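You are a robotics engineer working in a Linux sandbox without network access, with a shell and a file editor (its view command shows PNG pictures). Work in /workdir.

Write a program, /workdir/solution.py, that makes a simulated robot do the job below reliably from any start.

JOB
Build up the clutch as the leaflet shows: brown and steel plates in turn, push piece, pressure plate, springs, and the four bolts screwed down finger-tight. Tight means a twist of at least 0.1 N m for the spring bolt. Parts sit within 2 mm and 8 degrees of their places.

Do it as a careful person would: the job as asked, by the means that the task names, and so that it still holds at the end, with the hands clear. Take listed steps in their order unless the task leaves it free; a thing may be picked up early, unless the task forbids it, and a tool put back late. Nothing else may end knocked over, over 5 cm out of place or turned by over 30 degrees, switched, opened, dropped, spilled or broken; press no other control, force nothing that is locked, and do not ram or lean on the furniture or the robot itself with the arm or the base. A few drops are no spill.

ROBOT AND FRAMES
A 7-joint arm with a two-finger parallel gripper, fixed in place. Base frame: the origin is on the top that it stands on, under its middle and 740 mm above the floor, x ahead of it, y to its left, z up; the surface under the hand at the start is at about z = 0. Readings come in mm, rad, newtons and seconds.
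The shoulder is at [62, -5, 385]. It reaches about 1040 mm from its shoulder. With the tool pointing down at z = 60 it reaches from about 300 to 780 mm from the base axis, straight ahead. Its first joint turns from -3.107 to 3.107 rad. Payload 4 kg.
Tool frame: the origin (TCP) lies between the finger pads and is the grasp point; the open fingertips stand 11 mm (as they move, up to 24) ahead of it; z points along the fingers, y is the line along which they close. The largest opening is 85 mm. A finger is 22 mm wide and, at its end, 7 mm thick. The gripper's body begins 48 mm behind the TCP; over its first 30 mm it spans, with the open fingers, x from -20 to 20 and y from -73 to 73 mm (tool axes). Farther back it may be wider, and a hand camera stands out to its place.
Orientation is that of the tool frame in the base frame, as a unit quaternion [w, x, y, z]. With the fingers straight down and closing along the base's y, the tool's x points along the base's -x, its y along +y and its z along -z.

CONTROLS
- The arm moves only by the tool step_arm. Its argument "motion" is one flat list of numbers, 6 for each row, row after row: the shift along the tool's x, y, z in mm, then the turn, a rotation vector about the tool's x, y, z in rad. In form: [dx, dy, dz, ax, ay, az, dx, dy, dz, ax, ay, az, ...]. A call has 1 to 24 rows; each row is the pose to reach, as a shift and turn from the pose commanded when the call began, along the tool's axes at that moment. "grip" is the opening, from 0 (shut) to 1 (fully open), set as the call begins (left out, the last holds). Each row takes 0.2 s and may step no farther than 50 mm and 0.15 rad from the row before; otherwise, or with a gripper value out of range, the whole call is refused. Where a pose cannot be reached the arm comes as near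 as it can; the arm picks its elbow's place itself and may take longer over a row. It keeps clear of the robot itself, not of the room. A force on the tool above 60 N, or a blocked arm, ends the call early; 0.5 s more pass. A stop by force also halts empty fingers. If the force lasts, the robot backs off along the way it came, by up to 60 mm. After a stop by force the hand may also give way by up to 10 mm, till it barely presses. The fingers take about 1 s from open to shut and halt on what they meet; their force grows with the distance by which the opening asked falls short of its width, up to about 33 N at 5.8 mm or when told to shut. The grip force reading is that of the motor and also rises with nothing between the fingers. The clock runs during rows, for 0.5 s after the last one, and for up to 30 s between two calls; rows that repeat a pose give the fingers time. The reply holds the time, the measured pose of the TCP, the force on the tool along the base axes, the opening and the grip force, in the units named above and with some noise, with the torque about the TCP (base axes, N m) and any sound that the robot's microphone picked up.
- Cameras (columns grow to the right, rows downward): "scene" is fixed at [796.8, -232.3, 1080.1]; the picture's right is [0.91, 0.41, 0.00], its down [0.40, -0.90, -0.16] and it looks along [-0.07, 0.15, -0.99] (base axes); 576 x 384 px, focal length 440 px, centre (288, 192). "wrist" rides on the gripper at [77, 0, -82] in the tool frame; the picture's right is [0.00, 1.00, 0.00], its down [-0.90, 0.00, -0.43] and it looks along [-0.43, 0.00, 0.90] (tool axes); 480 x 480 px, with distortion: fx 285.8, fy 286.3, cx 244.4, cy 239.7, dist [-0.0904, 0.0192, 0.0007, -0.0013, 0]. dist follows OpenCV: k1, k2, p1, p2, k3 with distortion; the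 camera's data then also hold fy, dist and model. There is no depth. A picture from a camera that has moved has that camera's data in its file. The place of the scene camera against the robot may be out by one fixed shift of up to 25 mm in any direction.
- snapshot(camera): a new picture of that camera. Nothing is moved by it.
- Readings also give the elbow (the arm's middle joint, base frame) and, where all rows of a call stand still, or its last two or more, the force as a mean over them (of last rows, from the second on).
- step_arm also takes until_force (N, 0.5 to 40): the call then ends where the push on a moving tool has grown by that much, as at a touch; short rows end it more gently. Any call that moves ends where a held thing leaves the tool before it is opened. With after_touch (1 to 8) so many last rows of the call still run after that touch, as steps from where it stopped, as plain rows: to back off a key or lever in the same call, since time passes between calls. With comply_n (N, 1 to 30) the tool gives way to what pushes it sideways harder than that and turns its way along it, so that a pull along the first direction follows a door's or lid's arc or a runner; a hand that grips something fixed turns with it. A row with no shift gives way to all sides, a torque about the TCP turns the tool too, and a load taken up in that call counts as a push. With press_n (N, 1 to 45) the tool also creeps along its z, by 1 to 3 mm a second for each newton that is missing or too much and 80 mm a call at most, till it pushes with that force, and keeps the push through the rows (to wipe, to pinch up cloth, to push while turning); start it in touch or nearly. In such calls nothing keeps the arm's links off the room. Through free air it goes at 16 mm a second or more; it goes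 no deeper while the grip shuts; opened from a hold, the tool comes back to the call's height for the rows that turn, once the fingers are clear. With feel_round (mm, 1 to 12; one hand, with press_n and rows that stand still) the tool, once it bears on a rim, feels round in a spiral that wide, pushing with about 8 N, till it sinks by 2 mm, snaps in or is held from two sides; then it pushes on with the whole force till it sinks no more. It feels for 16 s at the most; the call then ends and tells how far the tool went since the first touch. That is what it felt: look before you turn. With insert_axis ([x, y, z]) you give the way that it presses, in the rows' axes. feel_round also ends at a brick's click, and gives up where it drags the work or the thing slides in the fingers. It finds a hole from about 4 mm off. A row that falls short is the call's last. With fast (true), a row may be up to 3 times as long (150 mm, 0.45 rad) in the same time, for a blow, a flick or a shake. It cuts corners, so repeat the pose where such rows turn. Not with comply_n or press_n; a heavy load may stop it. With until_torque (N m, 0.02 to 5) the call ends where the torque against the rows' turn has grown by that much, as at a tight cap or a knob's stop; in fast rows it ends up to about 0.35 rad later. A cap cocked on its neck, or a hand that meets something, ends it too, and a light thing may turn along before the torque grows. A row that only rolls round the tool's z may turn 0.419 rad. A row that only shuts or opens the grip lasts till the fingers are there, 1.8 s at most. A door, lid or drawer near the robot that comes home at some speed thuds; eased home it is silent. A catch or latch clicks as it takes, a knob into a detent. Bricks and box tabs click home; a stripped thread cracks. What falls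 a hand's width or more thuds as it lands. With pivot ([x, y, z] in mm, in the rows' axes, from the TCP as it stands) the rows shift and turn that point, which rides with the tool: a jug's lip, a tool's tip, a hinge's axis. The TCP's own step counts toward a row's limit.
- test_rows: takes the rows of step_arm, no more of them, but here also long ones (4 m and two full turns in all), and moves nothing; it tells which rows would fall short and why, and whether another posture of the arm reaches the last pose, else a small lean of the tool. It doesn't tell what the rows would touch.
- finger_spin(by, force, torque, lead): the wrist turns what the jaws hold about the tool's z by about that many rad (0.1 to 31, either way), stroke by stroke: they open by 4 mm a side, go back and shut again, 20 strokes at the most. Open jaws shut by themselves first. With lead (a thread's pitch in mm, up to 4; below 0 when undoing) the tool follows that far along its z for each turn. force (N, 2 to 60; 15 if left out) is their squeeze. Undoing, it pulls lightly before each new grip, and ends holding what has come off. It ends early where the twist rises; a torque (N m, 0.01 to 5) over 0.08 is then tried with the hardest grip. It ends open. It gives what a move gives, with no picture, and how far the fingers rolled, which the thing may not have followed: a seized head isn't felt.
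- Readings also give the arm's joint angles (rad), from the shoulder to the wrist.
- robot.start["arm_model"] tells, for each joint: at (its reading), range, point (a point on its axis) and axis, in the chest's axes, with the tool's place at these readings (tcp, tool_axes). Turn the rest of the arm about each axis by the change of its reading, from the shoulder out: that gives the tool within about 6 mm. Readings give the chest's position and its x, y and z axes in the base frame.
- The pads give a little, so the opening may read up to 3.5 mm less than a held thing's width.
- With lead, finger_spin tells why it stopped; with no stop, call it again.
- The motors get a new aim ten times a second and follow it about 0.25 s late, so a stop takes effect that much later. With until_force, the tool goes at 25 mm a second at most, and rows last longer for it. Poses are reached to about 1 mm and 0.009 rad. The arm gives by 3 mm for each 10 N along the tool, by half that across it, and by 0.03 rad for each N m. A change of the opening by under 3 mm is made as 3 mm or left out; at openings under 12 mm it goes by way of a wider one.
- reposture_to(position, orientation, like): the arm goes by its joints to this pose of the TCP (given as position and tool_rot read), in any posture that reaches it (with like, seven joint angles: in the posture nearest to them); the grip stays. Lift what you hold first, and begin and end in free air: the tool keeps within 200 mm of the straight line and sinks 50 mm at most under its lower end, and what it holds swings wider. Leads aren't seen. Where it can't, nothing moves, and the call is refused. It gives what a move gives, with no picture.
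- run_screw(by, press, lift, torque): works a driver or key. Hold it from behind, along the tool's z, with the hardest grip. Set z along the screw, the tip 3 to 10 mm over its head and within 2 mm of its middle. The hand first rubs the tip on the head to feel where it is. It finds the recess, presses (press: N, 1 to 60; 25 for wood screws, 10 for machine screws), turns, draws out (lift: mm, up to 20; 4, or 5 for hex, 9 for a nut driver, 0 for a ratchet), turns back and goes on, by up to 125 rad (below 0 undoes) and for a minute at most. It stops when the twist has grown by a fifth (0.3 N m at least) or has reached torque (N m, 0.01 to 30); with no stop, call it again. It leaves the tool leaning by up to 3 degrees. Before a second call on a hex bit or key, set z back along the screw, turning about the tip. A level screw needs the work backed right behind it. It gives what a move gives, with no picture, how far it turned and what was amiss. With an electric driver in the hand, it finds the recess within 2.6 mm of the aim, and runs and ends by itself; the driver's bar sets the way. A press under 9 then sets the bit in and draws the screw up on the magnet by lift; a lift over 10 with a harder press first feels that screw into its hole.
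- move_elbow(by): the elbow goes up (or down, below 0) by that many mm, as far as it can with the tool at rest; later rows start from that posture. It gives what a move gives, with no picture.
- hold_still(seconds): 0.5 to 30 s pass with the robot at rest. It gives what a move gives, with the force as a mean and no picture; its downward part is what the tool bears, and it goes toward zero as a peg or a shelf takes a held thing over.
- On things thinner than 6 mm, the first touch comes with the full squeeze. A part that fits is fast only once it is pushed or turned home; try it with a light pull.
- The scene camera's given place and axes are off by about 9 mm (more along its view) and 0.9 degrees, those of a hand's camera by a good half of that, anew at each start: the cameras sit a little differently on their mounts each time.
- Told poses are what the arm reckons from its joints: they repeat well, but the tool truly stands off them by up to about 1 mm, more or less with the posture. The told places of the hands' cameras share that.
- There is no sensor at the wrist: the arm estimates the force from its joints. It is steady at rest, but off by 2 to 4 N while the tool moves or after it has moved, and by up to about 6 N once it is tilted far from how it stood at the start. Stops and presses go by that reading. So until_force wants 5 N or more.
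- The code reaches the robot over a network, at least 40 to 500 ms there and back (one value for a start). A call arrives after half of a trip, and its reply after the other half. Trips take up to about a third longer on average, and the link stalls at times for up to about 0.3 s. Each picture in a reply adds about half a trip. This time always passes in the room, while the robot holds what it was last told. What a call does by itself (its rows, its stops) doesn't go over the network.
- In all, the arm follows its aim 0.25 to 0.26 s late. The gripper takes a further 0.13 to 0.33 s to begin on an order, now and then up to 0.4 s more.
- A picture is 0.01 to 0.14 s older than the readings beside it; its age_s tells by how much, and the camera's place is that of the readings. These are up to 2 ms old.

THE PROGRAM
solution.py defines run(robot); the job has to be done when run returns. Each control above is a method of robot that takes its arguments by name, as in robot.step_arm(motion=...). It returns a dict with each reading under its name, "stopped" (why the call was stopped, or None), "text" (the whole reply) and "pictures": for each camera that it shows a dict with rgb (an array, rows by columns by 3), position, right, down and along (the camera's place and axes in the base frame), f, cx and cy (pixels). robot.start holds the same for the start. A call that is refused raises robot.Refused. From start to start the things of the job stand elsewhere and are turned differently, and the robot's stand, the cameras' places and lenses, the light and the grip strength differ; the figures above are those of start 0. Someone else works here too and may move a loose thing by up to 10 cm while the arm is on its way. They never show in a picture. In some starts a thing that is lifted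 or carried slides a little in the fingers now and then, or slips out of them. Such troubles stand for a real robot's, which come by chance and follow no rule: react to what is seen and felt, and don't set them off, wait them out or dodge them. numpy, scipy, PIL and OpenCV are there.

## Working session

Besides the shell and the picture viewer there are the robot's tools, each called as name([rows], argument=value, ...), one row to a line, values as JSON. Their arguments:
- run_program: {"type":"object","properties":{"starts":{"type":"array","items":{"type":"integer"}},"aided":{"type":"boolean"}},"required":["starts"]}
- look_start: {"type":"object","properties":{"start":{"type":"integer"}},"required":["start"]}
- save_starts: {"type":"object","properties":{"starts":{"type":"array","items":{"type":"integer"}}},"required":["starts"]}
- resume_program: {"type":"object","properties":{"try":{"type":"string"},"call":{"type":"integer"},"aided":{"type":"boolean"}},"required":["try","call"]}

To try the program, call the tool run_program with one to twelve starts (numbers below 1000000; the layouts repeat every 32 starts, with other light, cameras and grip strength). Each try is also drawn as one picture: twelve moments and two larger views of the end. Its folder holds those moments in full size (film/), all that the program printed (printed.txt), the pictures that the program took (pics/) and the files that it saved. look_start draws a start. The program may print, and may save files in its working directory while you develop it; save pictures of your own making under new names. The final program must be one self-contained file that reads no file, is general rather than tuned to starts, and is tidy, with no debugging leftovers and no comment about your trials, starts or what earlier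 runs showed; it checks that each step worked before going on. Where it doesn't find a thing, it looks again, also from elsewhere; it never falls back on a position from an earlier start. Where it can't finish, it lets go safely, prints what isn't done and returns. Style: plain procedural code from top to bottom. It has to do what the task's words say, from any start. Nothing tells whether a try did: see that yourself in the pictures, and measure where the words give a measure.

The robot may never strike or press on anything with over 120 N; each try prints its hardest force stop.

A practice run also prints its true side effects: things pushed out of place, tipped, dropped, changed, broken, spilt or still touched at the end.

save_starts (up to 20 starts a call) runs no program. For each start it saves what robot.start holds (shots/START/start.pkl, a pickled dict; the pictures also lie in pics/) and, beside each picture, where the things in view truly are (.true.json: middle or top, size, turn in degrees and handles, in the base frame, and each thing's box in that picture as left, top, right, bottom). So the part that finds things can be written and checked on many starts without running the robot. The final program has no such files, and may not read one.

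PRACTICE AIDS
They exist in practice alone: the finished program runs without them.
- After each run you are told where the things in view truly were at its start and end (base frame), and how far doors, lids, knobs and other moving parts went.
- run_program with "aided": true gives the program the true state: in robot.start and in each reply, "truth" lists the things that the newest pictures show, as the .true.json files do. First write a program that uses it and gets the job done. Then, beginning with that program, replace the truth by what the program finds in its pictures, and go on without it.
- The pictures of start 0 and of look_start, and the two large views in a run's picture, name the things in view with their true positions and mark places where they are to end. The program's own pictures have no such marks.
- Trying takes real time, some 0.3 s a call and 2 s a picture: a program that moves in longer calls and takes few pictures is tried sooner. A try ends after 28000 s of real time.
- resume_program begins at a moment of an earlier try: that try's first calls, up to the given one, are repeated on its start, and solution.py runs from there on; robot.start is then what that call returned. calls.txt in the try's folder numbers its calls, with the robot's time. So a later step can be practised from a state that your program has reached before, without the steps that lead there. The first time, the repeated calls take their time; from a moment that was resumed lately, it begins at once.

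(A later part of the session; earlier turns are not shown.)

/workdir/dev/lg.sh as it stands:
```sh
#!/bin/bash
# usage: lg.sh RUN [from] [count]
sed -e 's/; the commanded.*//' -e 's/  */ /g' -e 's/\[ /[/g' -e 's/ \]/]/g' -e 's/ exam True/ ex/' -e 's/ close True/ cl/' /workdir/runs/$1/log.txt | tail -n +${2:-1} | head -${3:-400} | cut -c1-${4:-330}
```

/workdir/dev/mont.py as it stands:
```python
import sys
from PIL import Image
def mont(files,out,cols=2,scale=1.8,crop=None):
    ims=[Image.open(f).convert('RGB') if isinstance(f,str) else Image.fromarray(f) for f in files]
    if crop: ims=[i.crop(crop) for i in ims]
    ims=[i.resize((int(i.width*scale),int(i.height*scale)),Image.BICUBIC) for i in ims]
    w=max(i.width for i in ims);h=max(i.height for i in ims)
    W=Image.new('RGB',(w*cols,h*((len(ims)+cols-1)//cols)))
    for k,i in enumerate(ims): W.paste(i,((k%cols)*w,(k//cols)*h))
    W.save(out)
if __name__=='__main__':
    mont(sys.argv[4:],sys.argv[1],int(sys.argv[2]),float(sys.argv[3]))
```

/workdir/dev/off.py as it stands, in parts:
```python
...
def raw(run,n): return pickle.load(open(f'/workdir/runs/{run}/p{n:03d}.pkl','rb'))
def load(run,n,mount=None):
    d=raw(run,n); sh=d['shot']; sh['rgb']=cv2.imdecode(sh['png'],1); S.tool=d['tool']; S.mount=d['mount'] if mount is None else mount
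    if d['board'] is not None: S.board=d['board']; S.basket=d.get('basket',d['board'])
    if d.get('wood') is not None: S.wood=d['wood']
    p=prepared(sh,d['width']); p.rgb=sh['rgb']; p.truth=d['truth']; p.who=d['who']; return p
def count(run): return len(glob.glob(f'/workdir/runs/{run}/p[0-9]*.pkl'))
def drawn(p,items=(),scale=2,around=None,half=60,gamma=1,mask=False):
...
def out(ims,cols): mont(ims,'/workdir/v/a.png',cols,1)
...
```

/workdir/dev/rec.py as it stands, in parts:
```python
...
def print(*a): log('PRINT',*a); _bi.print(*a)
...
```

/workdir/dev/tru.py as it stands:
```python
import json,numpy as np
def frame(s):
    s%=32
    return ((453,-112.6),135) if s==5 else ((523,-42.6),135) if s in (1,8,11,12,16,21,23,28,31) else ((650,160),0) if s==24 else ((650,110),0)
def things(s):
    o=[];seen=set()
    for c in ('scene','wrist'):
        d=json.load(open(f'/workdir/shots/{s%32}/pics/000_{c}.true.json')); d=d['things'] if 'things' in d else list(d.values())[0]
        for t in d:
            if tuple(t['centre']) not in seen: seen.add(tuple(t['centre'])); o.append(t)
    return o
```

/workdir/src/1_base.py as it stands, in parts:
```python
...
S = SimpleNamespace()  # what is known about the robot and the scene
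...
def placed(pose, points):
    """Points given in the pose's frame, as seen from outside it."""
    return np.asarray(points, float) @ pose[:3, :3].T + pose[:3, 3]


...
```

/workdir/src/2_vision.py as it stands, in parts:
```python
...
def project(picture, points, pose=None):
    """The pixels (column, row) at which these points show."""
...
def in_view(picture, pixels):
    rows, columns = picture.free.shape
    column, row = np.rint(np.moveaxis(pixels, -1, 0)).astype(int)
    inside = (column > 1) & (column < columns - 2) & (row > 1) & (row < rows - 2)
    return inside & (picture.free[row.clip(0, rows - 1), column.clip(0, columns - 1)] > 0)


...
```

```bash
cd /workdir; python3 dev/stat.py 025; grep -n "DONE 15" runs/025_start60/log.txt; dev/lg.sh 025_start60 1 2 600
```

```text
025_start39:  F0 T10 F30 T42 F0 T42 F30 u2 P10 s0x4 b0!loose r24* b53!loose b0x2
025_start47:  F0 T10 F30 T42 F0 T42 F30 u0 P10 s1x2 s0x2 r36* b61 b0 b3 b0!loose b10
025_start50:  F0 T11 F30 T42 F0 T42 F10 u0 P20 s0x4 b0!loosex2 b0x2
025_start51:  F0 T10 F30 T42 F0 T42 F30 u0 P10 s0x4 b0!loosex3 b0
025_start53:  F0 T20 F20 T20 F0 T20 F10 u0 P10 s0x4 b0!loose b0x2 b20
025_start54:  F0 T10 F30 T42 F10 T42 F30 u0 P10 s0x4 r24* b63!loose b10!loose b0x2
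025_start55:  F0 T20!DROP SV T20 F20 T20 F0 T20 F1 u0 P10 s0!DROP SV s0x4 b0!loose b0!DROP SV b0!loose b0!miss!feel!miss!feel!missx4!DROP SV b0 b3
025_start58:  F0 ?ex SV T10 F30 T42 F0 T42 F30 u0 P20!DROP SV P10 s0x4 b0!loose b0x3!loose
025_start60:  F0 T20 F20 T20 F0 T20 F0 u1 P10 s0x4 b2!loose b0x2 ?ex SV k72*(nogrip) ?ex SV NONE!drag? ?ex SV r24*(nogrip)x2 NONE!drag?x2 ?ex SV b63(nogrip) ?ex SV b63(nogrip) b20(nogrip) NONE!drag? ?ex SV b64(nogrip) r24*(nogrip) ?ex SV b68(nogrip) ?ex SV NONE!drag? ?ex SV ***FAIL
025_start61:  F0 T10 F20 T41 F0 T42 F10 u0 P10 s0x4 b0!loosex2 b0 b8!miss
025_start62:  F0 T10 F30 T42 F0 T42 F30 u2 P10!miss!feel s0(nogrip) ?ex SV s0x4 b0!loose b0 r54* b61 b0
97:[559 1239s p120] DONE 15 bolt
[26 62s p11] short 8.5
[27 64s p11] cal [522.91 -42.19 -0.46] 135.07
```

```bash
cd /workdir; n=$(grep -n "DONE 13" runs/025_start60/log.txt | cut -d: -f1); dev/lg.sh 025_start60 $n 110 200
```

```text
[472 759s p111] DONE 13 spring
[479 768s p114] ex bolt [-19.3 -249.6 14.6] L2 y16 q0.63
[479 768s p114] plan direct 0.1+0.1 w13/21 tilt 2->0 to [18. 18. 106.3] L0
[491 787s p115] cl w 13.1 bolt [-19.5 -249.1 14.6] L2 y16 q0.80
[499 802s p115] lower True 0.5
[503 976s p115] SCREWED True False [17.85 18.49 100.98]
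[513 1001s p115] SCREWED True True [18. 18. 100.78]
[513 1001s p115] DONE 14 bolt
[522 1013s p118] ex bolt [33. -234.7 14.8] L0 y19 q0.61
[524 1017s p119] plan direct 0.4+0.2 w13/21 tilt 0->0 to [-18. -18. 106.3] L0
[533 1032s p120] cl w 13.1 bolt [32.7 -234.8 14.8] L0 y19 q0.77
[541 1047s p120] lower True 0.6
[559 1239s p120] SCREWED True True [-18. -18. 98.6]
[559 1239s p120] DONE 15 bolt
[568 1252s p123] ex bolt [-60.1 -205. 28.8] L0 y-2 q0.72
[571 1258s p124] plan direct 0.1+0.1 w13/21 tilt 0->0 to [-18. 18. 106.3] L0
[582 1274s p125] cl w 13.1 bolt [-60.5 -204.8 28.8] L0 y-2 q0.77
[589 1288s p125] lower True 0.4
[593 1462s p125] SCREWED True True [-18.17 18.32 100.61]
[593 1462s p125] DONE 16 bolt
[603 1478s p128] exam False bolt [90.4 -223.2 27.] L12 y12 q0.00
[621 1506s p137] SURVEY bo(476,154,34 L6 q0.58)
[630 1526s p139] ex bolt [475.1 155. 62.2] L144 y-1 q0.61
[633 1535s p140] plan rest 7.2+9.7 w6/14 tilt 72->29 to [62. -106. 23.1] L115
[639 1559s p140] close False w 14.1 bolt [475.1 155. 62.2] L144 y-1 q0.61
[649 1572s p143] exam False bolt [475.1 155. 62.2] L144 y-1 q0.45
[668 1603s p152] SURVEY bo(472,140,48 L146)
[676 1625s p154] ex bolt [469.4 148.4 92.6] L17 y8 q0.58
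[676 1625s p154] plan NONE
[676 1625s p154] DRAG None
[676 1625s p154] REFUSED reposture_to reposture<travel<look_at<examine it found no way there; nothing moved
[681 1645s p154] exam False bolt [469.4 148.4 92.6] L17 y8 q0.58
[700 1671s p163] SURVEY bo(481,159,21)
[708 1691s p165] ex bolt [483.6 154.9 140.2] L62 y-28 q0.53
[708 1691s p165] plan rest 6.0+4.5 w20.6/28.6 tilt 24->23 to [62. -106. 21.2] L63
[724 1724s p166] close False w 28.8 bolt [483.6 154.9 140.2] L62 y-28 q0.52
[734 1737s p168] ex bolt [476.7 159. 139.7] L62 y27 q0.50
[734 1737s p168] plan rest 5.1+4.8 w20.6/28.6 tilt 24->23 to [62. -106. 21.2] L63
[746 1762s p169] close False w 28.8 bolt [476.7 159. 139.7] L62 y27 q0.56
[756 1774s p171] ex bolt [475.1 168. 17.9] L67 y29 q0.51
[756 1774s p171] plan NONE
[756 1774s p171] DRAG None
[762 1797s p174] ex bolt [487.8 174.8 93.] L14 y-22 q0.53
[762 1797s p174] plan NONE
[762 1797s p174] DRAG None
[770 1830s p176] ex bolt [488.2 175.4 92.5] L15 y-5 q0.59
[770 1830s p176] REFUSED reposture_to reposture<travel<look_at<examine it found no way there; nothing moved
[775 1838s p176] exam False bolt [488.2 175.4 92.5] L15 y-5 q0.59
[793 1864s p185] SURVEY bo(475,154,35 q0.59)
[802 1886s p187] ex bolt [482.1 158.7 139.7] L63 y-8 q0.49
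[802 1886s p187] plan direct 0.3+0.3 w13/21 tilt 63->0 to [18. -18. 106.3] L0
[807 1898s p188] close False w 21.8 bolt [482.1 158.7 139.7] L63 y-8 q0.21
[817 1911s p190] exam False bolt [482.1 158.7 139.7] L63 y-8 q0.40
[835 1942s p199] SURVEY bo(477,156,34)
[844 1962s p201] ex bolt [484.7 156.8 139.9] L63 y28 q0.52
[844 1962s p201] plan direct 2.8+0.3 w13/21 tilt 63->0 to [18. -18. 106.3] L0
[849 1975s p202] close False w 20.8 bolt [484.7 156.8 139.9] L63 y28 q0.23
[859 1989s p204] ex bolt [482.3 164.5 145.5] L0 y-5 q0.54
[859 1989s p204] plan direct 1.6+0.4 w13/21 tilt 20->20 to [18. -18. 106.3] L0
[859 1989s p204] REFUSED reposture_to reposture<travel<close_on<g it found no way there; nothing moved
[862 1997s p205] close False w 21.1 bolt [482.3 164.5 145.5] L0 y-5 q0.27
[872 2009s p207] ex bolt [480.9 166.9 23.6] L63 y-12 q0.47
[872 2009s p207] plan NONE
[872 2009s p207] DRAG None
[872 2009s p207] REFUSED reposture_to reposture<travel<look_at<look_at it found no way there; nothing moved
[877 2030s p207] exam False bolt [480.9 166.9 23.6] L63 y-12 q0.47
[895 2057s p216] SURVEY bo(482,152,28 L24)
[904 2080s p218] ex bolt [492. 150.9 139.8] L64 y6 q0.62
[904 2080s p218] plan direct 0.2+0.3 w13/21 tilt 64->0 to [18. -18. 106.3] L0
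[920 2104s p219] close False w 20.8 bolt [492. 150.9 139.8] L64 y6 q0.34
[930 2117s p221] ex bolt [480.7 150. 15.9] L63 y5 q0.45
[930 2117s p221] plan rest 5.4+4.9 w20.6/28.6 tilt 24->24 to [62. -106. 21.2] L63
[930 2117s p221] REFUSED reposture_to reposture<travel<close_on<g it found no way there; nothing moved
[935 2134s p221] close False w 28.2 bolt [480.7 150. 15.9] L63 y5 q0.45
[938 2139s p221] REFUSED reposture_to reposture<travel<look_at<look_at it found no way there; nothing moved
[943 2145s p221] exam False bolt [480.7 150. 15.9] L63 y5 q0.45
[961 2171s p230] SURVEY bo(466,153,73 L77)
[969 2192s p232] ex bolt [465.9 152.6 73.3] L78 y20 q0.51
[969 2192s p232] plan direct 1.1+0.7 w13/21 tilt 68->10 to [18. -18. 106.3] L0
[973 2202s p233] close False w 21.1 bolt [465.9 152.6 73.3] L78 y20 q0.14
[975 2206s p233] REFUSED reposture_to reposture<travel<look_at<examine it found no way there; nothing moved
[980 2211s p233] exam False bolt [465.9 152.6 73.3] L78 y20 q0.14
[998 2237s p242] SURVEY bo(465,155,78 L24)
[1006 2256s p244] ex bolt [464.9 154.4 78.5] L26 y-16 q0.51
[1006 2256s p244] plan NONE
[1006 2256s p244] DRAG None
[1007 2275s p244] REFUSED reposture_to reposture<travel<look_at<examine it found no way there; nothing moved
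[1012 2280s p244] exam False bolt [464.9 154.4 78.5] L26 y-16 q0.51
[1030 2307s p253] SURVEY bo(471,142,47 L75)
[1038 2330s p255] ex bolt [466.9 143.7 93.] L17 y8 q0.57
[1038 2330s p255] PRINT Not finished: a bolt could not be brought to its seat. Still to be fitted: 1 x bolt.
[1039 2334s p255] cpu 337 MB 367
```

```bash
cd /workdir; dev/lg.sh 025_start60 3 1 900; cat dev/off.py; cat dev/cases.py | head -60; grep -i -n "thud\|sound\|heard" runs/025_start60/rec.txt | cut -c1-300 | head
```

```text
[47 94s p20] SURVEY pr(180,8,22) fr(-180,8,24) fr(-180,-148,24) fr(-330,-148,23) fr(-330,8,24) st(330,8,22) st(180,-148,23) st(330,-148,23) sp(-75,-152,25) sp(-39,-169,25) sp(25,-152,25) sp(69,-110,24) pu(-0,-110,27) bo(-19,-250,15) bo(90,-223,27 L12) bo(33,-235,15) bo(-60,-205,29)
import sys,time,pickle,glob,os; sys.path.insert(0,'/workdir/dev')
from tru import *
from mont import mont
for _f in sorted(glob.glob('/workdir/src/[0-9]_*.py')): exec(compile(open(_f).read(),_f,'exec'))
np.set_printoptions(precision=2,suppress=True,linewidth=200)
_st=pickle.load(open('/workdir/shots/0/start.pkl','rb')); S.aim=None; S.failed_grips=[]; S.table_edge=-290; S.fitted=[]; S.spares={}; S.leaflet_foot=95.; S.parts=[]; S.mount=np.eye(4); measure_arm(_st); note(_st)
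def raw(run,n): return pickle.load(open(f'/workdir/runs/{run}/p{n:03d}.pkl','rb'))
def load(run,n,mount=None):
    d=raw(run,n); sh=d['shot']; sh['rgb']=cv2.imdecode(sh['png'],1); S.tool=d['tool']; S.mount=d['mount'] if mount is None else mount
    if d['board'] is not None: S.board=d['board']; S.basket=d.get('basket',d['board'])
    if d.get('wood') is not None: S.wood=d['wood']
    p=prepared(sh,d['width']); p.rgb=sh['rgb']; p.truth=d['truth']; p.who=d['who']; return p
def count(run): return len(glob.glob(f'/workdir/runs/{run}/p[0-9]*.pkl'))
def drawn(p,items=(),scale=2,around=None,half=60,gamma=1,mask=False):
    im=(255*(p.rgb/255.)**gamma).astype(np.uint8)
    if mask: im[...,2]=np.where(p.free,im[...,2],160)
    im=cv2.resize(im,None,fx=scale,fy=scale,interpolation=cv2.INTER_CUBIC)
    for pts,col in items:
        for u in project(p,pts).reshape(-1,2): cv2.circle(im,tuple(int(round(((x+.5)*scale-.5)*16)) for x in u),14,col,-1,cv2.LINE_AA,4)
    if around is not None:
        u=(project(p,np.array(around,float))*scale).astype(int); h=int(half*scale); im=np.pad(im,((h,h),(h,h),(0,0)))
        u=u.clip(0,im.shape[0]-2*h); im=im[u[1]:u[1]+2*h,u[0]:u[0]+2*h]
    return im
def out(ims,cols): mont(ims,'/workdir/v/a.png',cols,1)
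import re
def closeups(run,name):
    o=[]
    for l in open(f'/workdir/runs/{run}/log.txt'):
        m=re.match(r'\[\d+ \d+s p(\d+)\] seen (\d) (.*) \[(.*)\] (\S+) (\S+)',l)
        if m and name in m[3] and m[2]=='2': o.append(((int(m[1])-2,int(m[1])-1),np.array(eval(m[4])),float(m[5]),float(m[6])))
    return o
RUNS=sorted(r for r in os.listdir('/workdir/runs') if r[:3] in('014','015') and r!='014_start5')
def truth_of(run):
    T={}
    for n in range(count(run)):
        for t in raw(run,n)['truth'] or []: T[tuple(t['centre'])]=t
    return list(T.values())
def overview_of(run): return [load(run,n) for n in range(count(run)) if 'overview' in raw(run,n)['who']]
N={'friction plate':'friction plate','steel clutch plate':'steel plate','pressure plate':'pressure plate','brass push piece':'push piece','clutch spring':'spring','spring bolt':'bolt'}
def survey_before(run,pn):
    "the pictures of the survey that ended before picture number pn"
    ns=[]; n=pn-1
    while 'survey' in raw(run,n)['who']: ns.append(n); n-=1
    return [load(run,k) for k in sorted(ns)]
def setup(run,fitted=0):
    n=0
    while 'survey' not in raw(run,n)['who']: n+=1
    while 'survey' in raw(run,n)['who']: n+=1
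    P=survey_before(run,n); S.leaflet_foot=95.; S.table_edge=-290; measure_wood(P); measure_table(P)
    S.fitted=[new_part(k,S.basket@pose_of(pl),1) for k,pl in leaflet_steps()[:fitted]]
    return (lambda k,pl:(k,S.basket@pose_of(pl)))(*leaflet_steps()[fitted])
def show_parts(): print(' '.join(f"{p.kind[:2]}({local(S.board,p.pose[:3,3])[0]:.0f},{local(S.board,p.pose[:3,3])[1]:.0f},{p.pose[2,3]:.0f} L{lean_of(p.pose)/DEG:.0f} q{p.quality:.2f})" for p in S.parts))
exec(open('/workdir/dev/off.py').read())
def exam_cases(runs,tag):
    "close-up looks of one kind: run, last picture, fitted count, logged board pose, lean, quality, true lean"
    o=[]
    for run in runs:
        nf=0
        for l in open(f'/workdir/runs/{run}/log.txt'):
            m=re.search(r'DONE (\d+)',l)
            if m: nf=int(m[1])
            m=re.match(r'\[\d+ \d+s p(\d+)\]\s+exam (\w+) '+tag+r'\s+\[(.*?)\] L(\d+) \S+ q([\d.]+) \|err \[(.*?)\] L(\d+)',l)
            if m: o.append(SimpleNamespace(run=run,n=int(m[1]),nf=nf,ok=m[2]=='True',at=np.array(m[3].split(),float),lean=int(m[4]),q=float(m[5]),err=np.array(m[6].split(),float),tilt=int(m[7])))
    return o
def runs_of(*ids): return sorted(r for r in os.listdir('/workdir/runs') if r[:3] in ids and os.path.exists(f'/workdir/runs/{r}/log.txt'))
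NAME={v:k for k,v in N.items()}; MID={'pressure plate':12.25,'push piece':2.5,'bolt':-2.05}
def true_of(P,kind,near):
    T=[t for p in P for t in p.truth or [] if t['name']==NAME[kind]]
    return min(T,key=lambda t:np.linalg.norm(t['centre']-near)) if T else None
60:60 137.5 step_arm move<move<carry<g {} [718.2 -27.8  63.4] w 21.1 F [-0.1, 0.3, -1.1] q [-0.05  1.2  -0.01  0.93  0.01  1.01  0.83] ['heard: thud, thud, thud']
```

View /workdir/runs/025_start60/film.png

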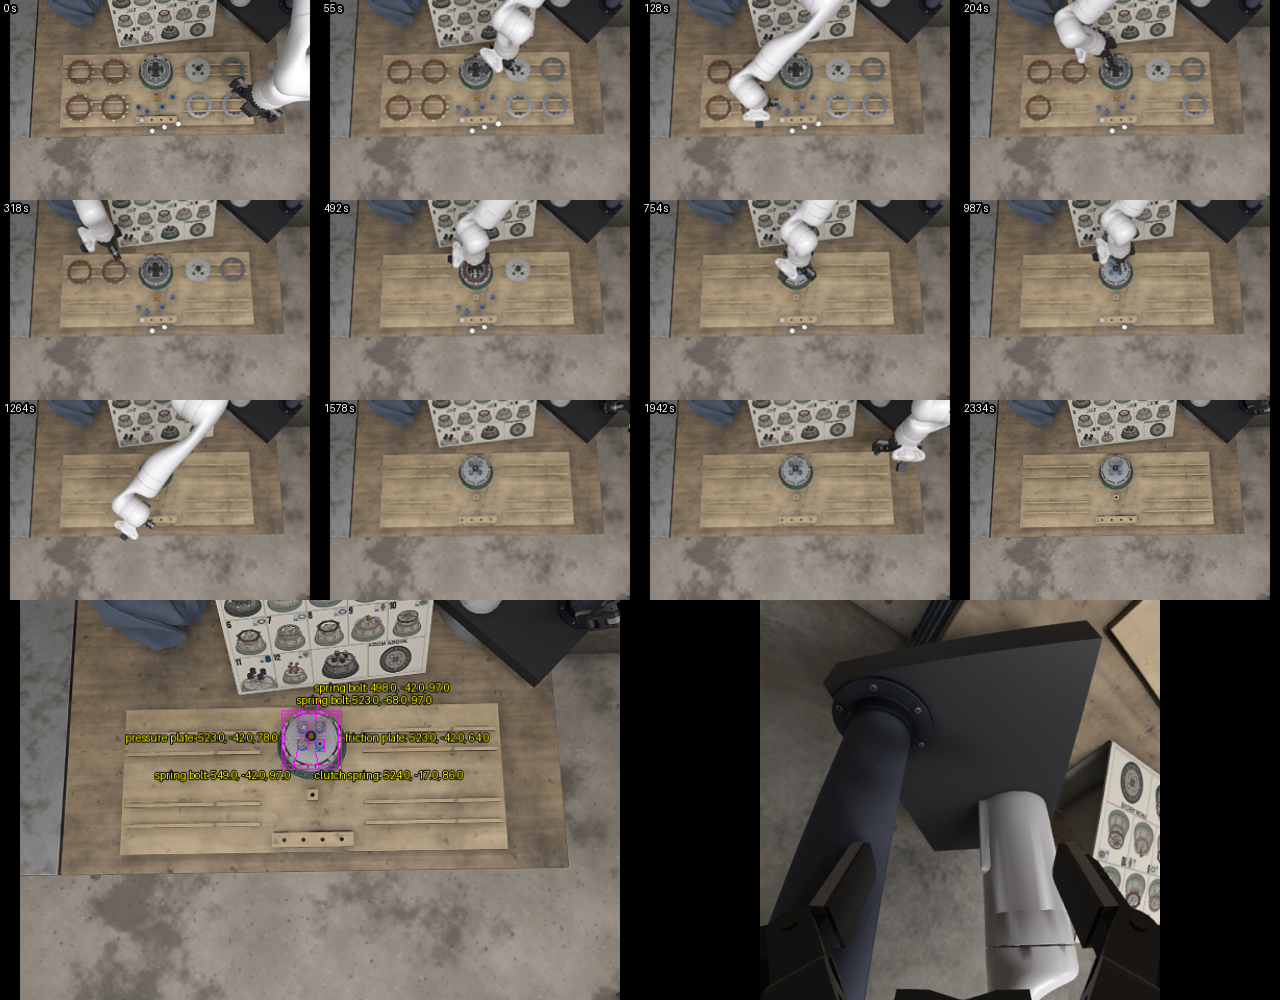

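```bash
cd /workdir; sed -n 44,64p runs/025_start60/rec.txt | cut -c1-190; export OMP_NUM_THREADS=1; python3 - <<'E'
exec(open('/workdir/dev/off.py').read())
run='025_start60'; ims=[]
for n in list(range(11,26)):
    p=load(run,n); c=placed(S.board,(90,-223,27))
    if in_view(p,project(p,c[None]))[0]:
        im=drawn(p,(),3,c,50); cv2.putText(im,str(n),(5,20),0,.7,(255,0,0),2); ims.append(im)
for n in (137,138,139):
    p=load(run,n); c=placed(S.board,(475,155,62)); im=drawn(p,[(c,(255,0,0))],1,c,150); cv2.putText(im,str(n),(5,20),0,.7,(255,0,0),2); ims.append(im)
out(ims,4)
E
```

```text
44 91.3 reposture_to reposture<travel<look_at<survey {} [406.1 310.2 242.9] w 85.1 F [-0.3, -0.5, 0.4] q [ 0.72  0.54 -0.01  1.7   0.01  0.9  -0.01] []
45 pic 18 take_picture<look_at<survey<g
46 94.0 reposture_to reposture<travel<look_at<survey {} [285.3 189.9 243.2] w 85.1 F [-0.1, -0.7, 0.5] q [ 0.68  0.23 -0.03  2.23  0.01  0.69 -0.01] []
47 pic 19 take_picture<look_at<survey<g
48 119.5 reposture_to reposture<travel<look_at<examine {} [718.5 -13.9 147.9] w 85.1 F [-0.7, -0.4, -0.5] q [-0.02  1.08  0.01  0.9  -0.01  1.16 -0.07] []
49 pic 20 take_picture<look_at<examine<g
50 121.2 step_arm move<move<look_at<examine {} [ 710.  -108.   148.7] w 85.1 F [-1.1, 0.0, -0.2] q [-0.17  1.08 -0.    0.9  -0.    1.16  0.07] []
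51 pic 21 take_picture<look_at<examine<g
52 125.3 reposture_to reposture<travel<close_on<g {} [718.2 -28.7  87.4] w 85.1 F [-0.4, -1.3, -0.5] q [-0.04  1.16 -0.    0.92  0.01  1.06  0.82] []
53 128.2 step_arm set_grip<travel<close_on<g {'grip': 0.3411764705882353} [718.3 -28.9  87.3] w 29.1 F [-1.8, -1.1, 0.8] q [-0.04  1.16 -0.01  0.92  0.01  1.06  0.83] []
54 pic 22 take_picture<close_on<g<advance
55 130.0 step_arm move<move<grasp<close_on {} [719.  -28.1  55.2] w 29.1 F [-1.1, 1.4, -1.3] q [-0.05  1.21 -0.01  0.93  0.01  1.    0.83] []
56 130.9 step_arm move<move<settle_at<grasp {} [718.5 -28.5  55.4] w 29.1 F [-0.1, -1.4, -0.7] q [-0.05  1.21 -0.01  0.93  0.01  1.    0.83] []
57 133.2 step_arm move<move<feel_to<g {'until_force': 7.0} [718.1 -28.5  40.9] w 29.1 F [-1.4, -0.4, 0.7] q [-0.05  1.23 -0.01  0.93  0.01  0.98  0.83] []
58 134.2 step_arm move<move<settle_at<grasp {} [718.2 -28.5  41.3] w 29.1 F [-1.4, -0.1, 0.5] q [-0.05  1.23 -0.01  0.93  0.01  0.98  0.83] []
59 135.9 step_arm set_grip<grasp<close_on<g {'grip': 0.0} [718.2 -28.6  41.4] w 21.1 F [-1.1, -0.6, 1.0] q [-0.05  1.23 -0.01  0.93  0.01  0.98  0.83] []
60 137.5 step_arm move<move<carry<g {} [718.2 -27.8  63.4] w 21.1 F [-0.1, 0.3, -1.1] q [-0.05  1.2  -0.01  0.93  0.01  1.01  0.83] ['heard: thud, thud, thud']
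61 pic 23 take_picture<grip_seen<g<carry
62 142.3 step_arm move<move<carry<g {} [557.9  -5.1 144. ] w 21.1 F [-1.7, -1.3, -1.7] q [ 0.24  0.78  0.39  1.68 -0.38  0.75 -0.45] []
63 pic 24 take_picture<grip_seen<g<carry
64 143.6 step_arm move<move<settle_at<carry {} [559.3  -6.  145.6] w 21.1 F [0.1, -0.2, 0.1] q [ 0.22  0.78  0.38  1.67 -0.39  0.77 -0.44] []
```

View /workdir/v/a.png

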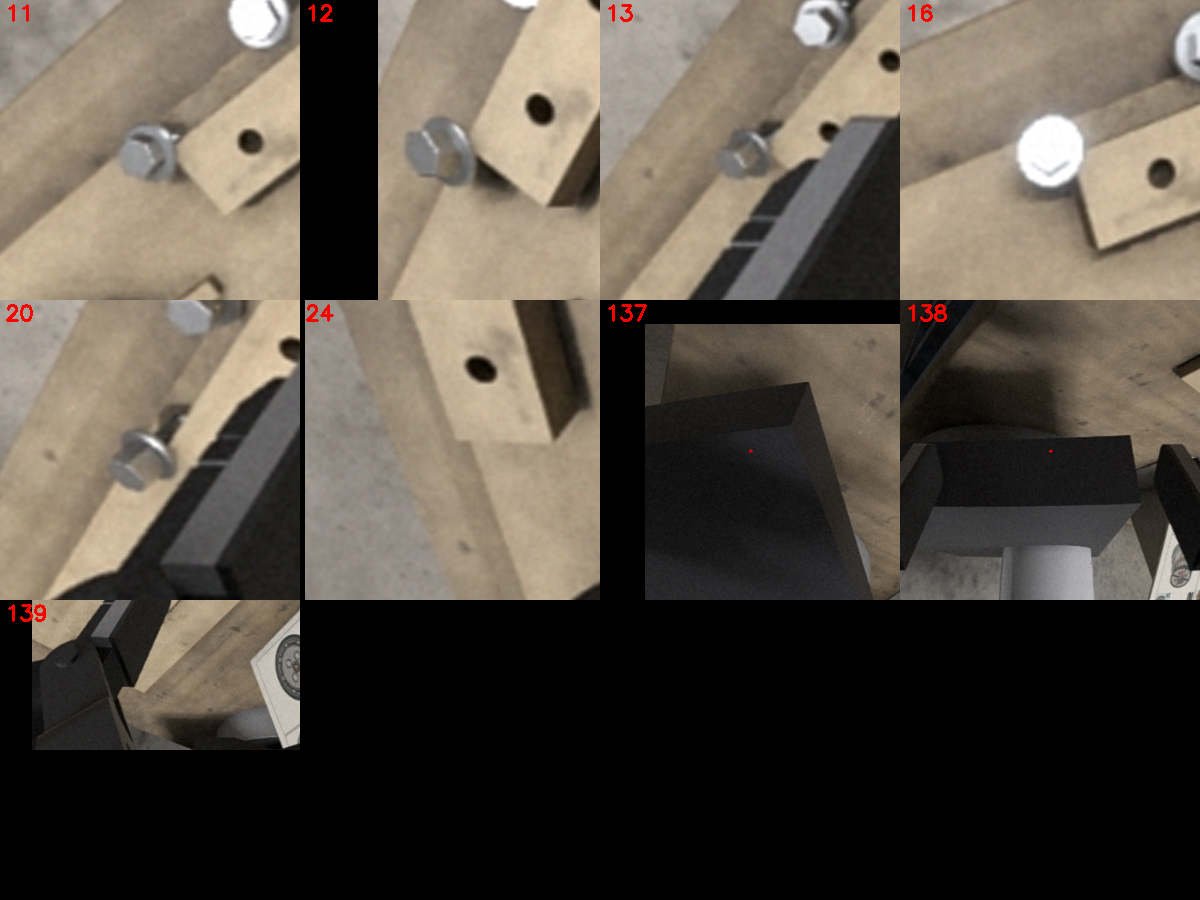

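```bash
cd /workdir; export OMP_NUM_THREADS=1; python3 - <<'E'
exec(open('/workdir/dev/off.py').read())
for run in ['015_start28','020_start28','015_start25','020_start25','023_start1049','015_start30','015_start9','021_start9','021_start27','022_start27']:
    last=None; o=[]
    tm={}
    for l in open(f'/workdir/runs/{run}/calls.txt'):
        a=l.split(); tm[int(a[0])]=float(a[1])
    for n in range(count(run)):
        d=raw(run,n)
        for t in d['truth'] or []:
            if t['name'] in('spring bolt','brass push piece') and t['tilt']>3 and t['centre'][2]<32:
                key=(t['name'][:5],tuple(np.round(t['centre']).astype(int).tolist()),t['tilt'])
                if key not in [k for _,k in o]: o.append((tm.get(d.get('call'),n),key))
    print(run,'end',max(tm.values()),' '.join(f'{t}s:{k[0][:2]}{list(k[1])}L{k[2]}' for t,k in o[:14]))
E
grep -h "heard" runs/02[0-5]_*/rec.txt | sed 's/.*heard/heard/' | sort | uniq -c; grep -n "heard" runs/025_*/rec.txt | cut -c1-120; dev/lg.sh 025_start62 3 1 900;  grep " bolt" runs/025_start62/log.txt | grep exam | head
```

```text
015_start28 end 128.6 0.1s:sp[617, 179, 25]L12 62.4s:sp[617, 179, 25]L14 100.8s:sp[617, 179, 25]L15
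020_start28 end 314.3 0.1s:sp[617, 179, 25]L12 63.7s:sp[617, 179, 25]L14
015_start25 end 166.9 72.3s:sp[631, -114, 26]L4
020_start25 end 348.8 73.4s:sp[631, -114, 26]L4
023_start1049 end 2994.4 78.7s:sp[631, -114, 26]L4 796.2s:sp[631, -114, 26]L5 1517.0s:sp[631, -115, 26]L5 1856.7s:sp[631, -115, 26]L6
015_start30 end 151.6 0.1s:sp[561, -111, 26]L4 64.9s:sp[561, -111, 26]L5
015_start9 end 163.2 0.1s:br[667, 3, 30]L5
021_start9 end 1843.1 0.1s:br[667, 3, 30]L5 195.2s:br[667, 3, 30]L6 244.3s:br[668, 3, 30]L6 427.5s:br[668, 3, 30]L7
021_start27 end 882.4 0.1s:br[667, 14, 30]L6 67.2s:br[668, 14, 30]L7 157.7s:br[668, 14, 30]L8
022_start27 end 1928.9 0.1s:br[667, 14, 30]L6 68.5s:br[668, 14, 30]L7 158.6s:br[668, 14, 30]L8
      1 heard: thud, thud, thud']
runs/025_start60/rec.txt:60:60 137.5 step_arm move<move<carry<g {} [718.2 -27.8  63.4] w 21.1 F [-0.1, 0.3, -1.1] q [-0.
[50 116s p21] SURVEY pr(180,8,22) fr(-180,8,24) fr(-330,8,24) fr(-180,-148,24) fr(-330,-148,24) st(330,9,23) st(330,-147,23) st(180,-148,23) sp(25,-152,26) sp(75,-152,26) sp(-75,-152,25) sp(67,-104,25) pu(30,-112,28) bo(182,-107,33 L71) bo(91,106,14) bo(-45,-248,15) bo(76,-240,15)
[529 1074s p135]  exam True bolt [ -44.9 -248.    15.4] L0 y25 q0.62
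[573 1343s p139]  exam True bolt [  76.1 -240.    14.9] L0 y-5 q0.64
[604 1587s p144]  exam True bolt [-110.4 -226.2   22.4] L115 y12 q0.66
[629 1644s p149]  exam True bolt [ -46.4 -147.4   21.9] L61 y-14 q0.70
[657 1883s p154]  exam True bolt [ 90.8 106.2  14.7] L0 y-23 q0.78
```

```bash
cd /workdir; sed -n 1,43p runs/025_start60/rec.txt | cut -c1-120; for r in runs/025_*; do echo $r $(grep -m1 " cal " $r/log.txt | cut -d']' -f1) $(grep -m1 SURVEY $r/log.txt | cut -d']' -f1) $(grep -m1 " exam" $r/log.txt | cut -d']' -f1) $(grep -m1 " close" $r/log.txt | cut -d']' -f1) $(tail -1 $r/log.txt); done
```

```text
1 pic 0 take_picture<locate_basket
2 8.6 reposture_to reposture<travel<look_at<locate_basket {} [471.6 -38.7 217. ] w 85.1 F [-0.2, 0.1, -0.1] q [-0.1   0.
3 pic 1 take_picture<look_at<locate_basket
4 11.1 reposture_to reposture<travel<calibrate<g {} [528.5 -43.4 270.6] w 85.1 F [-1.3, 1.0, -0.4] q [-0.09  0.51  0.01 
5 pic 2 take_picture<calibrate<g
6 19.1 reposture_to reposture<travel<calibrate<g {} [528.6 -43.4 270.6] w 85.1 F [-0.6, 0.1, 1.4] q [-0.11  0.51 -0.02  
7 pic 3 take_picture<calibrate<g
8 21.4 reposture_to reposture<travel<calibrate<g {} [528.8 -43.5 165.8] w 85.1 F [0.4, 0.5, 0.0] q [-0.09  0.68  0.    1
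9 pic 4 take_picture<calibrate<g
10 27.1 reposture_to reposture<travel<calibrate<g {} [528.4 -43.9 165.8] w 85.1 F [-0.9, -0.9, 0.6] q [-0.1   0.68 -0.01
11 pic 5 take_picture<calibrate<g
12 33.0 reposture_to reposture<travel<calibrate<g {} [528.5 -43.6 166. ] w 85.1 F [-0.2, -0.7, 0.8] q [-0.1   0.68 -0.01
13 pic 6 take_picture<calibrate<g
14 38.7 reposture_to reposture<travel<calibrate<g {} [528.5 -43.4 166. ] w 85.1 F [-0.4, 0.3, -0.5] q [-0.12  0.68 -0.03
15 pic 7 take_picture<calibrate<g
16 41.1 reposture_to reposture<travel<calibrate<g {} [528.9 -43.7 271.6] w 85.1 F [0.1, 0.3, -0.9] q [-0.14  0.51 -0.06 
17 pic 8 take_picture<calibrate<g
18 48.6 reposture_to reposture<travel<calibrate<g {} [ 446.9 -111.5  201.1] w 85.1 F [-0.3, 0.9, -0.3] q [-0.29  0.5  -0
19 pic 9 take_picture<calibrate<g
20 51.2 reposture_to reposture<travel<calibrate<g {} [460.3  37.9 201.1] w 85.1 F [0.0, -0.3, -1.4] q [ 0.09  0.5   0.  
21 pic 10 take_picture<calibrate<g
22 55.4 step_arm set_grip<calibrate<g {'grip': 0.0} [460.4  37.9 201. ] w 0.0 F [0.0, -0.2, -1.5] q [ 0.09  0.5  -0.    
23 57.0 reposture_to reposture<travel<calibrate<g {} [497.  -42.6 152.3] w 0.0 F [-0.3, 0.5, 1.2] q [-0.1   0.66 -0.01  
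24 58.0 step_arm move<move<calibrate<g {} [497.6 -42.5 132.4] w 0.0 F [-1.2, -0.1, 0.3] q [-0.1   0.7  -0.01  1.87  0.01
25 61.0 step_arm move<move<feel_to<g {'until_force': 7.0} [497.1 -42.2 120.8] w 0.0 F [-1.3, -0.8, 0.7] q [-0.1   0.72 -
26 62.5 step_arm move<move<feel_to<g {'until_force': 7.0} [497.2 -42.2 120.8] w 0.0 F [0.1, -1.3, 0.2] q [-0.1   0.72 -0
27 63.6 step_arm move<move<calibrate<g {} [498.2 -42.4 162.7] w 0.0 F [-0.5, 0.3, -0.8] q [-0.1   0.64 -0.01  1.86  0.01
28 67.1 step_arm move<move<travel<look_at {} [498.2 -42.  162.2] w 0.0 F [-0.6, -0.2, -0.7] q [-0.1   0.64 -0.01  1.85  
29 70.6 step_arm set_grip<travel<look_at<survey {'grip': 1.0} [498.2 -42.1 162.2] w 85.1 F [-0.7, -0.2, -0.7] q [-0.1   
30 73.2 reposture_to reposture<travel<look_at<survey {} [633.6  88.9 242.6] w 85.1 F [-0.5, -1.7, 0.1] q [ 0.14  0.78 -0
31 pic 11 take_picture<look_at<survey<g
32 75.8 reposture_to reposture<travel<look_at<survey {} [514.  -27.3 243.6] w 85.1 F [0.1, -0.5, -1.4] q [-0.04  0.52  0
33 pic 12 take_picture<look_at<survey<g
34 78.3 reposture_to reposture<travel<look_at<survey {} [704.9 -21.  232.9] w 85.1 F [-0.1, -1.5, 0.0] q [-0.03  0.8   0
35 pic 13 take_picture<look_at<survey<g
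36 80.3 reposture_to reposture<travel<look_at<survey {} [ 780.3 -122.   213.1] w 85.1 F [-0.2, -0.5, 2.0] q [-0.16  0.9 
37 pic 14 take_picture<look_at<survey<g
38 82.7 reposture_to reposture<travel<look_at<survey {} [ 705.5 -237.9  232.8] w 85.1 F [-0.9, -0.5, 0.8] q [-0.36  0.9 
39 pic 15 take_picture<look_at<survey<g
40 86.0 reposture_to reposture<travel<look_at<survey {} [518.8 199.7 243. ] w 85.1 F [-0.9, -0.3, 0.2] q [ 0.4   0.61 -0
41 pic 16 take_picture<look_at<survey<g
42 88.6 reposture_to reposture<travel<look_at<survey {} [398.3  82.7 242.7] w 85.1 F [0.0, -0.8, -2.0] q [ 0.26  0.33  0
43 pic 17 take_picture<look_at<survey<g
runs/025_start39 [27 60s p11 [49 90s p21 [53 122s p23 [61 138s p24 [656 1739s p136] cpu 75 MB 384
runs/025_start47 [27 63s p11 [49 94s p21 [53 121s p23 [64 140s p24 [686 1796s p142] cpu 84 MB 381
runs/025_start50 [27 66s p11 [49 103s p21 [53 133s p23 [66 156s p24 [626 1814s p132] cpu 67 MB 388
runs/025_start51 [27 57s p11 [47 83s p20 [51 112s p22 [63 130s p23 [649 1672s p130] cpu 67 MB 361
runs/025_start53 [27 63s p11 [47 93s p20 [51 121s p22 [62 139s p23 [630 1733s p131] cpu 66 MB 371
runs/025_start54 [27 71s p11 [49 109s p21 [53 139s p23 [64 162s p24 [693 2035s p137] cpu 73 MB 381
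runs/025_start55 [27 63s p11 [47 95s p20 [51 125s p22 [65 146s p23 [811 2119s p186] cpu 154 MB 367
runs/025_start58 [27 59s p11 [49 88s p21 [53 117s p23 [61 132s p24 [705 1775s p159] cpu 107 MB 378
runs/025_start60 [27 64s p11 [47 94s p20 [51 121s p22 [59 136s p23 [1039 2334s p255] cpu 337 MB 367
runs/025_start61 [28 63s p11 [50 95s p21 [54 123s p23 [66 144s p24 [648 1755s p131] cpu 65 MB 379
runs/025_start62 [28 75s p11 [50 116s p21 [54 145s p23 [67 172s p24 [679 2109s p156] cpu 89 MB 383
```

```bash
cd /workdir; cat > solution.py <<'E'
import numpy as np
def run(robot):
    t=0; last=None
    while t<420:
        r=robot.hold_still(seconds=8 if t<200 else 30); t=r['time_s']
        heard='heard' in r['text']
        T=robot.snapshot(camera='scene')['truth']
        o=[(tuple(int(round(x)) for x in a['centre']),a['tilt']) for a in T if a['name']=='spring bolt' and 3<a['tilt']]
        if o!=last or heard: print(round(t),o,'THUD'*heard)
        last=o
        if heard: break
E
```

```text
(no output)
```

run_program(starts=[2076,2108,2078], aided=true)

```text
start 2076: the program ran to its end; ended at 424 s after 62 calls; force stops 0; side effects: none; picture: runs/026_start2076/film.png
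truly, at the start (base frame, mm): friction plate middle [755.0, -65.0, 24.0], turned 135.0 degrees; steel clutch plate middle [501.0, 190.0, 23.0], turned 142.0 degrees; friction plate middle [861.0, -171.0, 24.0], turned 149.0 degrees; steel clutch plate middle [394.0, 296.0, 23.0], turned 156.0 degrees; friction plate middle [645.0, -175.0, 24.0], turned 163.0 degrees; steel clutch plate middle [284.0, 185.0, 23.0], turned 170.0 degrees; friction plate middle [751.0, -281.0, 24.0], turned 177.0 degrees; brass push piece middle [601.0, 36.0, 31.0], turned 135.0 degrees; pressure plate middle [390.0, 79.0, 34.0], turned 135.0 degrees; clutch spring middle [684.0, 12.0, 25.0], turned 135.0 degrees; clutch spring middle [552.0, 84.0, 25.0], turned -151.0 degrees; clutch spring middle [613.0, 83.0, 25.0], turned -125.0 degrees; clutch spring middle [670.0, 50.0, 25.0], turned -139.0 degrees; spring bolt middle [711.0, 60.0, 27.0], turned 135.0 degrees; spring bolt middle [617.0, 179.0, 25.0], turned 25.0 degrees; spring bolt middle [666.0, 147.0, 13.0], turned -27.0 degrees
truly, at the end (base frame, mm): friction plate middle [755.0, -65.0, 24.0], turned 135.0 degrees; steel clutch plate middle [501.0, 190.0, 23.0], turned 142.0 degrees; friction plate middle [861.0, -171.0, 24.0], turned 149.0 degrees; steel clutch plate middle [394.0, 296.0, 23.0], turned 156.0 degrees; friction plate middle [645.0, -175.0, 24.0], turned 163.0 degrees; steel clutch plate middle [284.0, 185.0, 23.0], turned 170.0 degrees; friction plate middle [751.0, -281.0, 24.0], turned 177.0 degrees; brass push piece middle [601.0, 36.0, 31.0], turned 135.0 degrees; pressure plate middle [390.0, 79.0, 34.0], turned 135.0 degrees; clutch spring middle [684.0, 12.0, 25.0], turned 135.0 degrees;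 clutch spring middle [552.0, 84.0, 25.0], turned -151.0 degrees; clutch spring middle [613.0, 83.0, 25.0], turned -125.0 degrees; clutch spring middle [670.0, 50.0, 25.0], turned -139.0 degrees; spring bolt middle [711.0, 60.0, 27.0], turned 135.0 degrees; spring bolt middle [617.0, 179.0, 25.0], turned 25.0 degrees; spring bolt middle [666.0, 147.0, 13.0], turned -27.0 degrees
9 [((617, 179, 25), 12)]

start 2108: the program ran to its end; ended at 449 s after 62 calls; force stops 0; side effects: none; picture: runs/026_start2108/film.png
truly, at the start (base frame, mm): friction plate middle [755.0, -65.0, 24.0], turned 135.0 degrees; steel clutch plate middle [501.0, 190.0, 23.0], turned 142.0 degrees; friction plate middle [861.0, -171.0, 24.0], turned 149.0 degrees; steel clutch plate middle [394.0, 296.0, 23.0], turned 156.0 degrees; friction plate middle [645.0, -175.0, 24.0], turned 163.0 degrees; steel clutch plate middle [284.0, 185.0, 23.0], turned 170.0 degrees; friction plate middle [751.0, -281.0, 24.0], turned 177.0 degrees; brass push piece middle [601.0, 36.0, 31.0], turned 135.0 degrees; pressure plate middle [390.0, 79.0, 34.0], turned 135.0 degrees; clutch spring middle [684.0, 12.0, 25.0], turned 135.0 degrees; clutch spring middle [552.0, 84.0, 25.0], turned -151.0 degrees; clutch spring middle [613.0, 83.0, 25.0], turned -125.0 degrees; clutch spring middle [670.0, 50.0, 25.0], turned -139.0 degrees; spring bolt middle [711.0, 60.0, 27.0], turned 135.0 degrees; spring bolt middle [617.0, 179.0, 25.0], turned 25.0 degrees; spring bolt middle [666.0, 147.0, 13.0], turned -27.0 degrees
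truly, at the end (base frame, mm): friction plate middle [755.0, -65.0, 24.0], turned 135.0 degrees; steel clutch plate middle [501.0, 190.0, 23.0], turned 142.0 degrees; friction plate middle [861.0, -171.0, 24.0], turned 149.0 degrees; steel clutch plate middle [394.0, 296.0, 23.0], turned 156.0 degrees; friction plate middle [645.0, -175.0, 24.0], turned 163.0 degrees; steel clutch plate middle [284.0, 185.0, 23.0], turned 170.0 degrees; friction plate middle [751.0, -281.0, 24.0], turned 177.0 degrees; brass push piece middle [601.0, 36.0, 31.0], turned 135.0 degrees; pressure plate middle [390.0, 79.0, 34.0], turned 135.0 degrees; clutch spring middle [684.0, 12.0, 25.0], turned 135.0 degrees; clutch spring middle [552.0, 84.0, 25.0], turned -151.0 degrees; clutch spring middle [613.0, 83.0, 25.0], turned -125.0 degrees; clutch spring middle [670.0, 50.0, 25.0], turned -139.0 degrees; spring bolt middle [711.0, 60.0, 27.0], turned 135.0 degrees; spring bolt middle [617.0, 179.0, 25.0], turned 25.0 degrees; spring bolt middle [666.0, 147.0, 13.0], turned -27.0 degrees
9 [((617, 179, 25), 12)]

start 2078: the program ran to its end; ended at 421 s after 60 calls; force stops 0; side effects: none; picture: runs/026_start2078/film.png
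truly, at the start (base frame, mm): friction plate middle [470.0, -38.0, 24.0], turned 0.0 degrees; steel clutch plate middle [830.0, -38.0, 23.0], turned 7.0 degrees; friction plate middle [320.0, -38.0, 24.0], turned 14.0 degrees; steel clutch plate middle [980.0, -38.0, 23.0], turned 21.0 degrees; friction plate middle [470.0, 118.0, 24.0], turned 28.0 degrees; steel clutch plate middle [980.0, 118.0, 23.0], turned 35.0 degrees; friction plate middle [320.0, 118.0, 24.0], turned 42.0 degrees; brass push piece middle [680.0, -2.0, 30.0], turned 50.0 degrees; pressure plate middle [830.0, 118.0, 34.0], turned 0.0 degrees; clutch spring middle [575.0, -42.0, 25.0], turned 0.0 degrees; clutch spring middle [717.0, 6.0, 25.0], turned 7.0 degrees; clutch spring middle [675.0, -42.0, 25.0], turned 100.0 degrees; clutch spring middle [725.0, -42.0, 25.0], turned 150.0 degrees; spring bolt middle [561.0, -111.0, 26.0], turned 44.0 degrees; spring bolt middle [726.0, -130.0, 13.0], turned 175.0 degrees; spring bolt middle [605.0, -138.0, 13.0], turned -33.0 degrees
truly, at the end (base frame, mm): friction plate middle [470.0, -38.0, 24.0], turned 0.0 degrees; steel clutch plate middle [830.0, -38.0, 23.0], turned 7.0 degrees; friction plate middle [320.0, -38.0, 24.0], turned 14.0 degrees; steel clutch plate middle [980.0, -38.0, 23.0], turned 21.0 degrees; friction plate middle [470.0, 118.0, 24.0], turned 28.0 degrees; steel clutch plate middle [980.0, 118.0, 23.0], turned 35.0 degrees; friction plate middle [320.0, 118.0, 24.0], turned 42.0 degrees; brass push piece middle [680.0, -2.0, 30.0], turned 50.0 degrees; pressure plate middle [830.0, 118.0, 34.0], turned 0.0 degrees; clutch spring middle [575.0, -42.0, 25.0], turned 0.0 degrees; clutch spring middle [717.0, 6.0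, 25.0], turned 7.0 degrees; clutch spring middle [675.0, -42.0, 25.0], turned 100.0 degrees; clutch spring middle [725.0, -42.0, 25.0], turned 150.0 degrees; spring bolt middle [561.0, -111.0, 26.0], turned 44.0 degrees; spring bolt middle [726.0, -130.0, 13.0], turned 175.0 degrees; spring bolt middle [605.0, -138.0, 13.0], turned -33.0 degrees
9 [((561, -111, 26), 4)]
```

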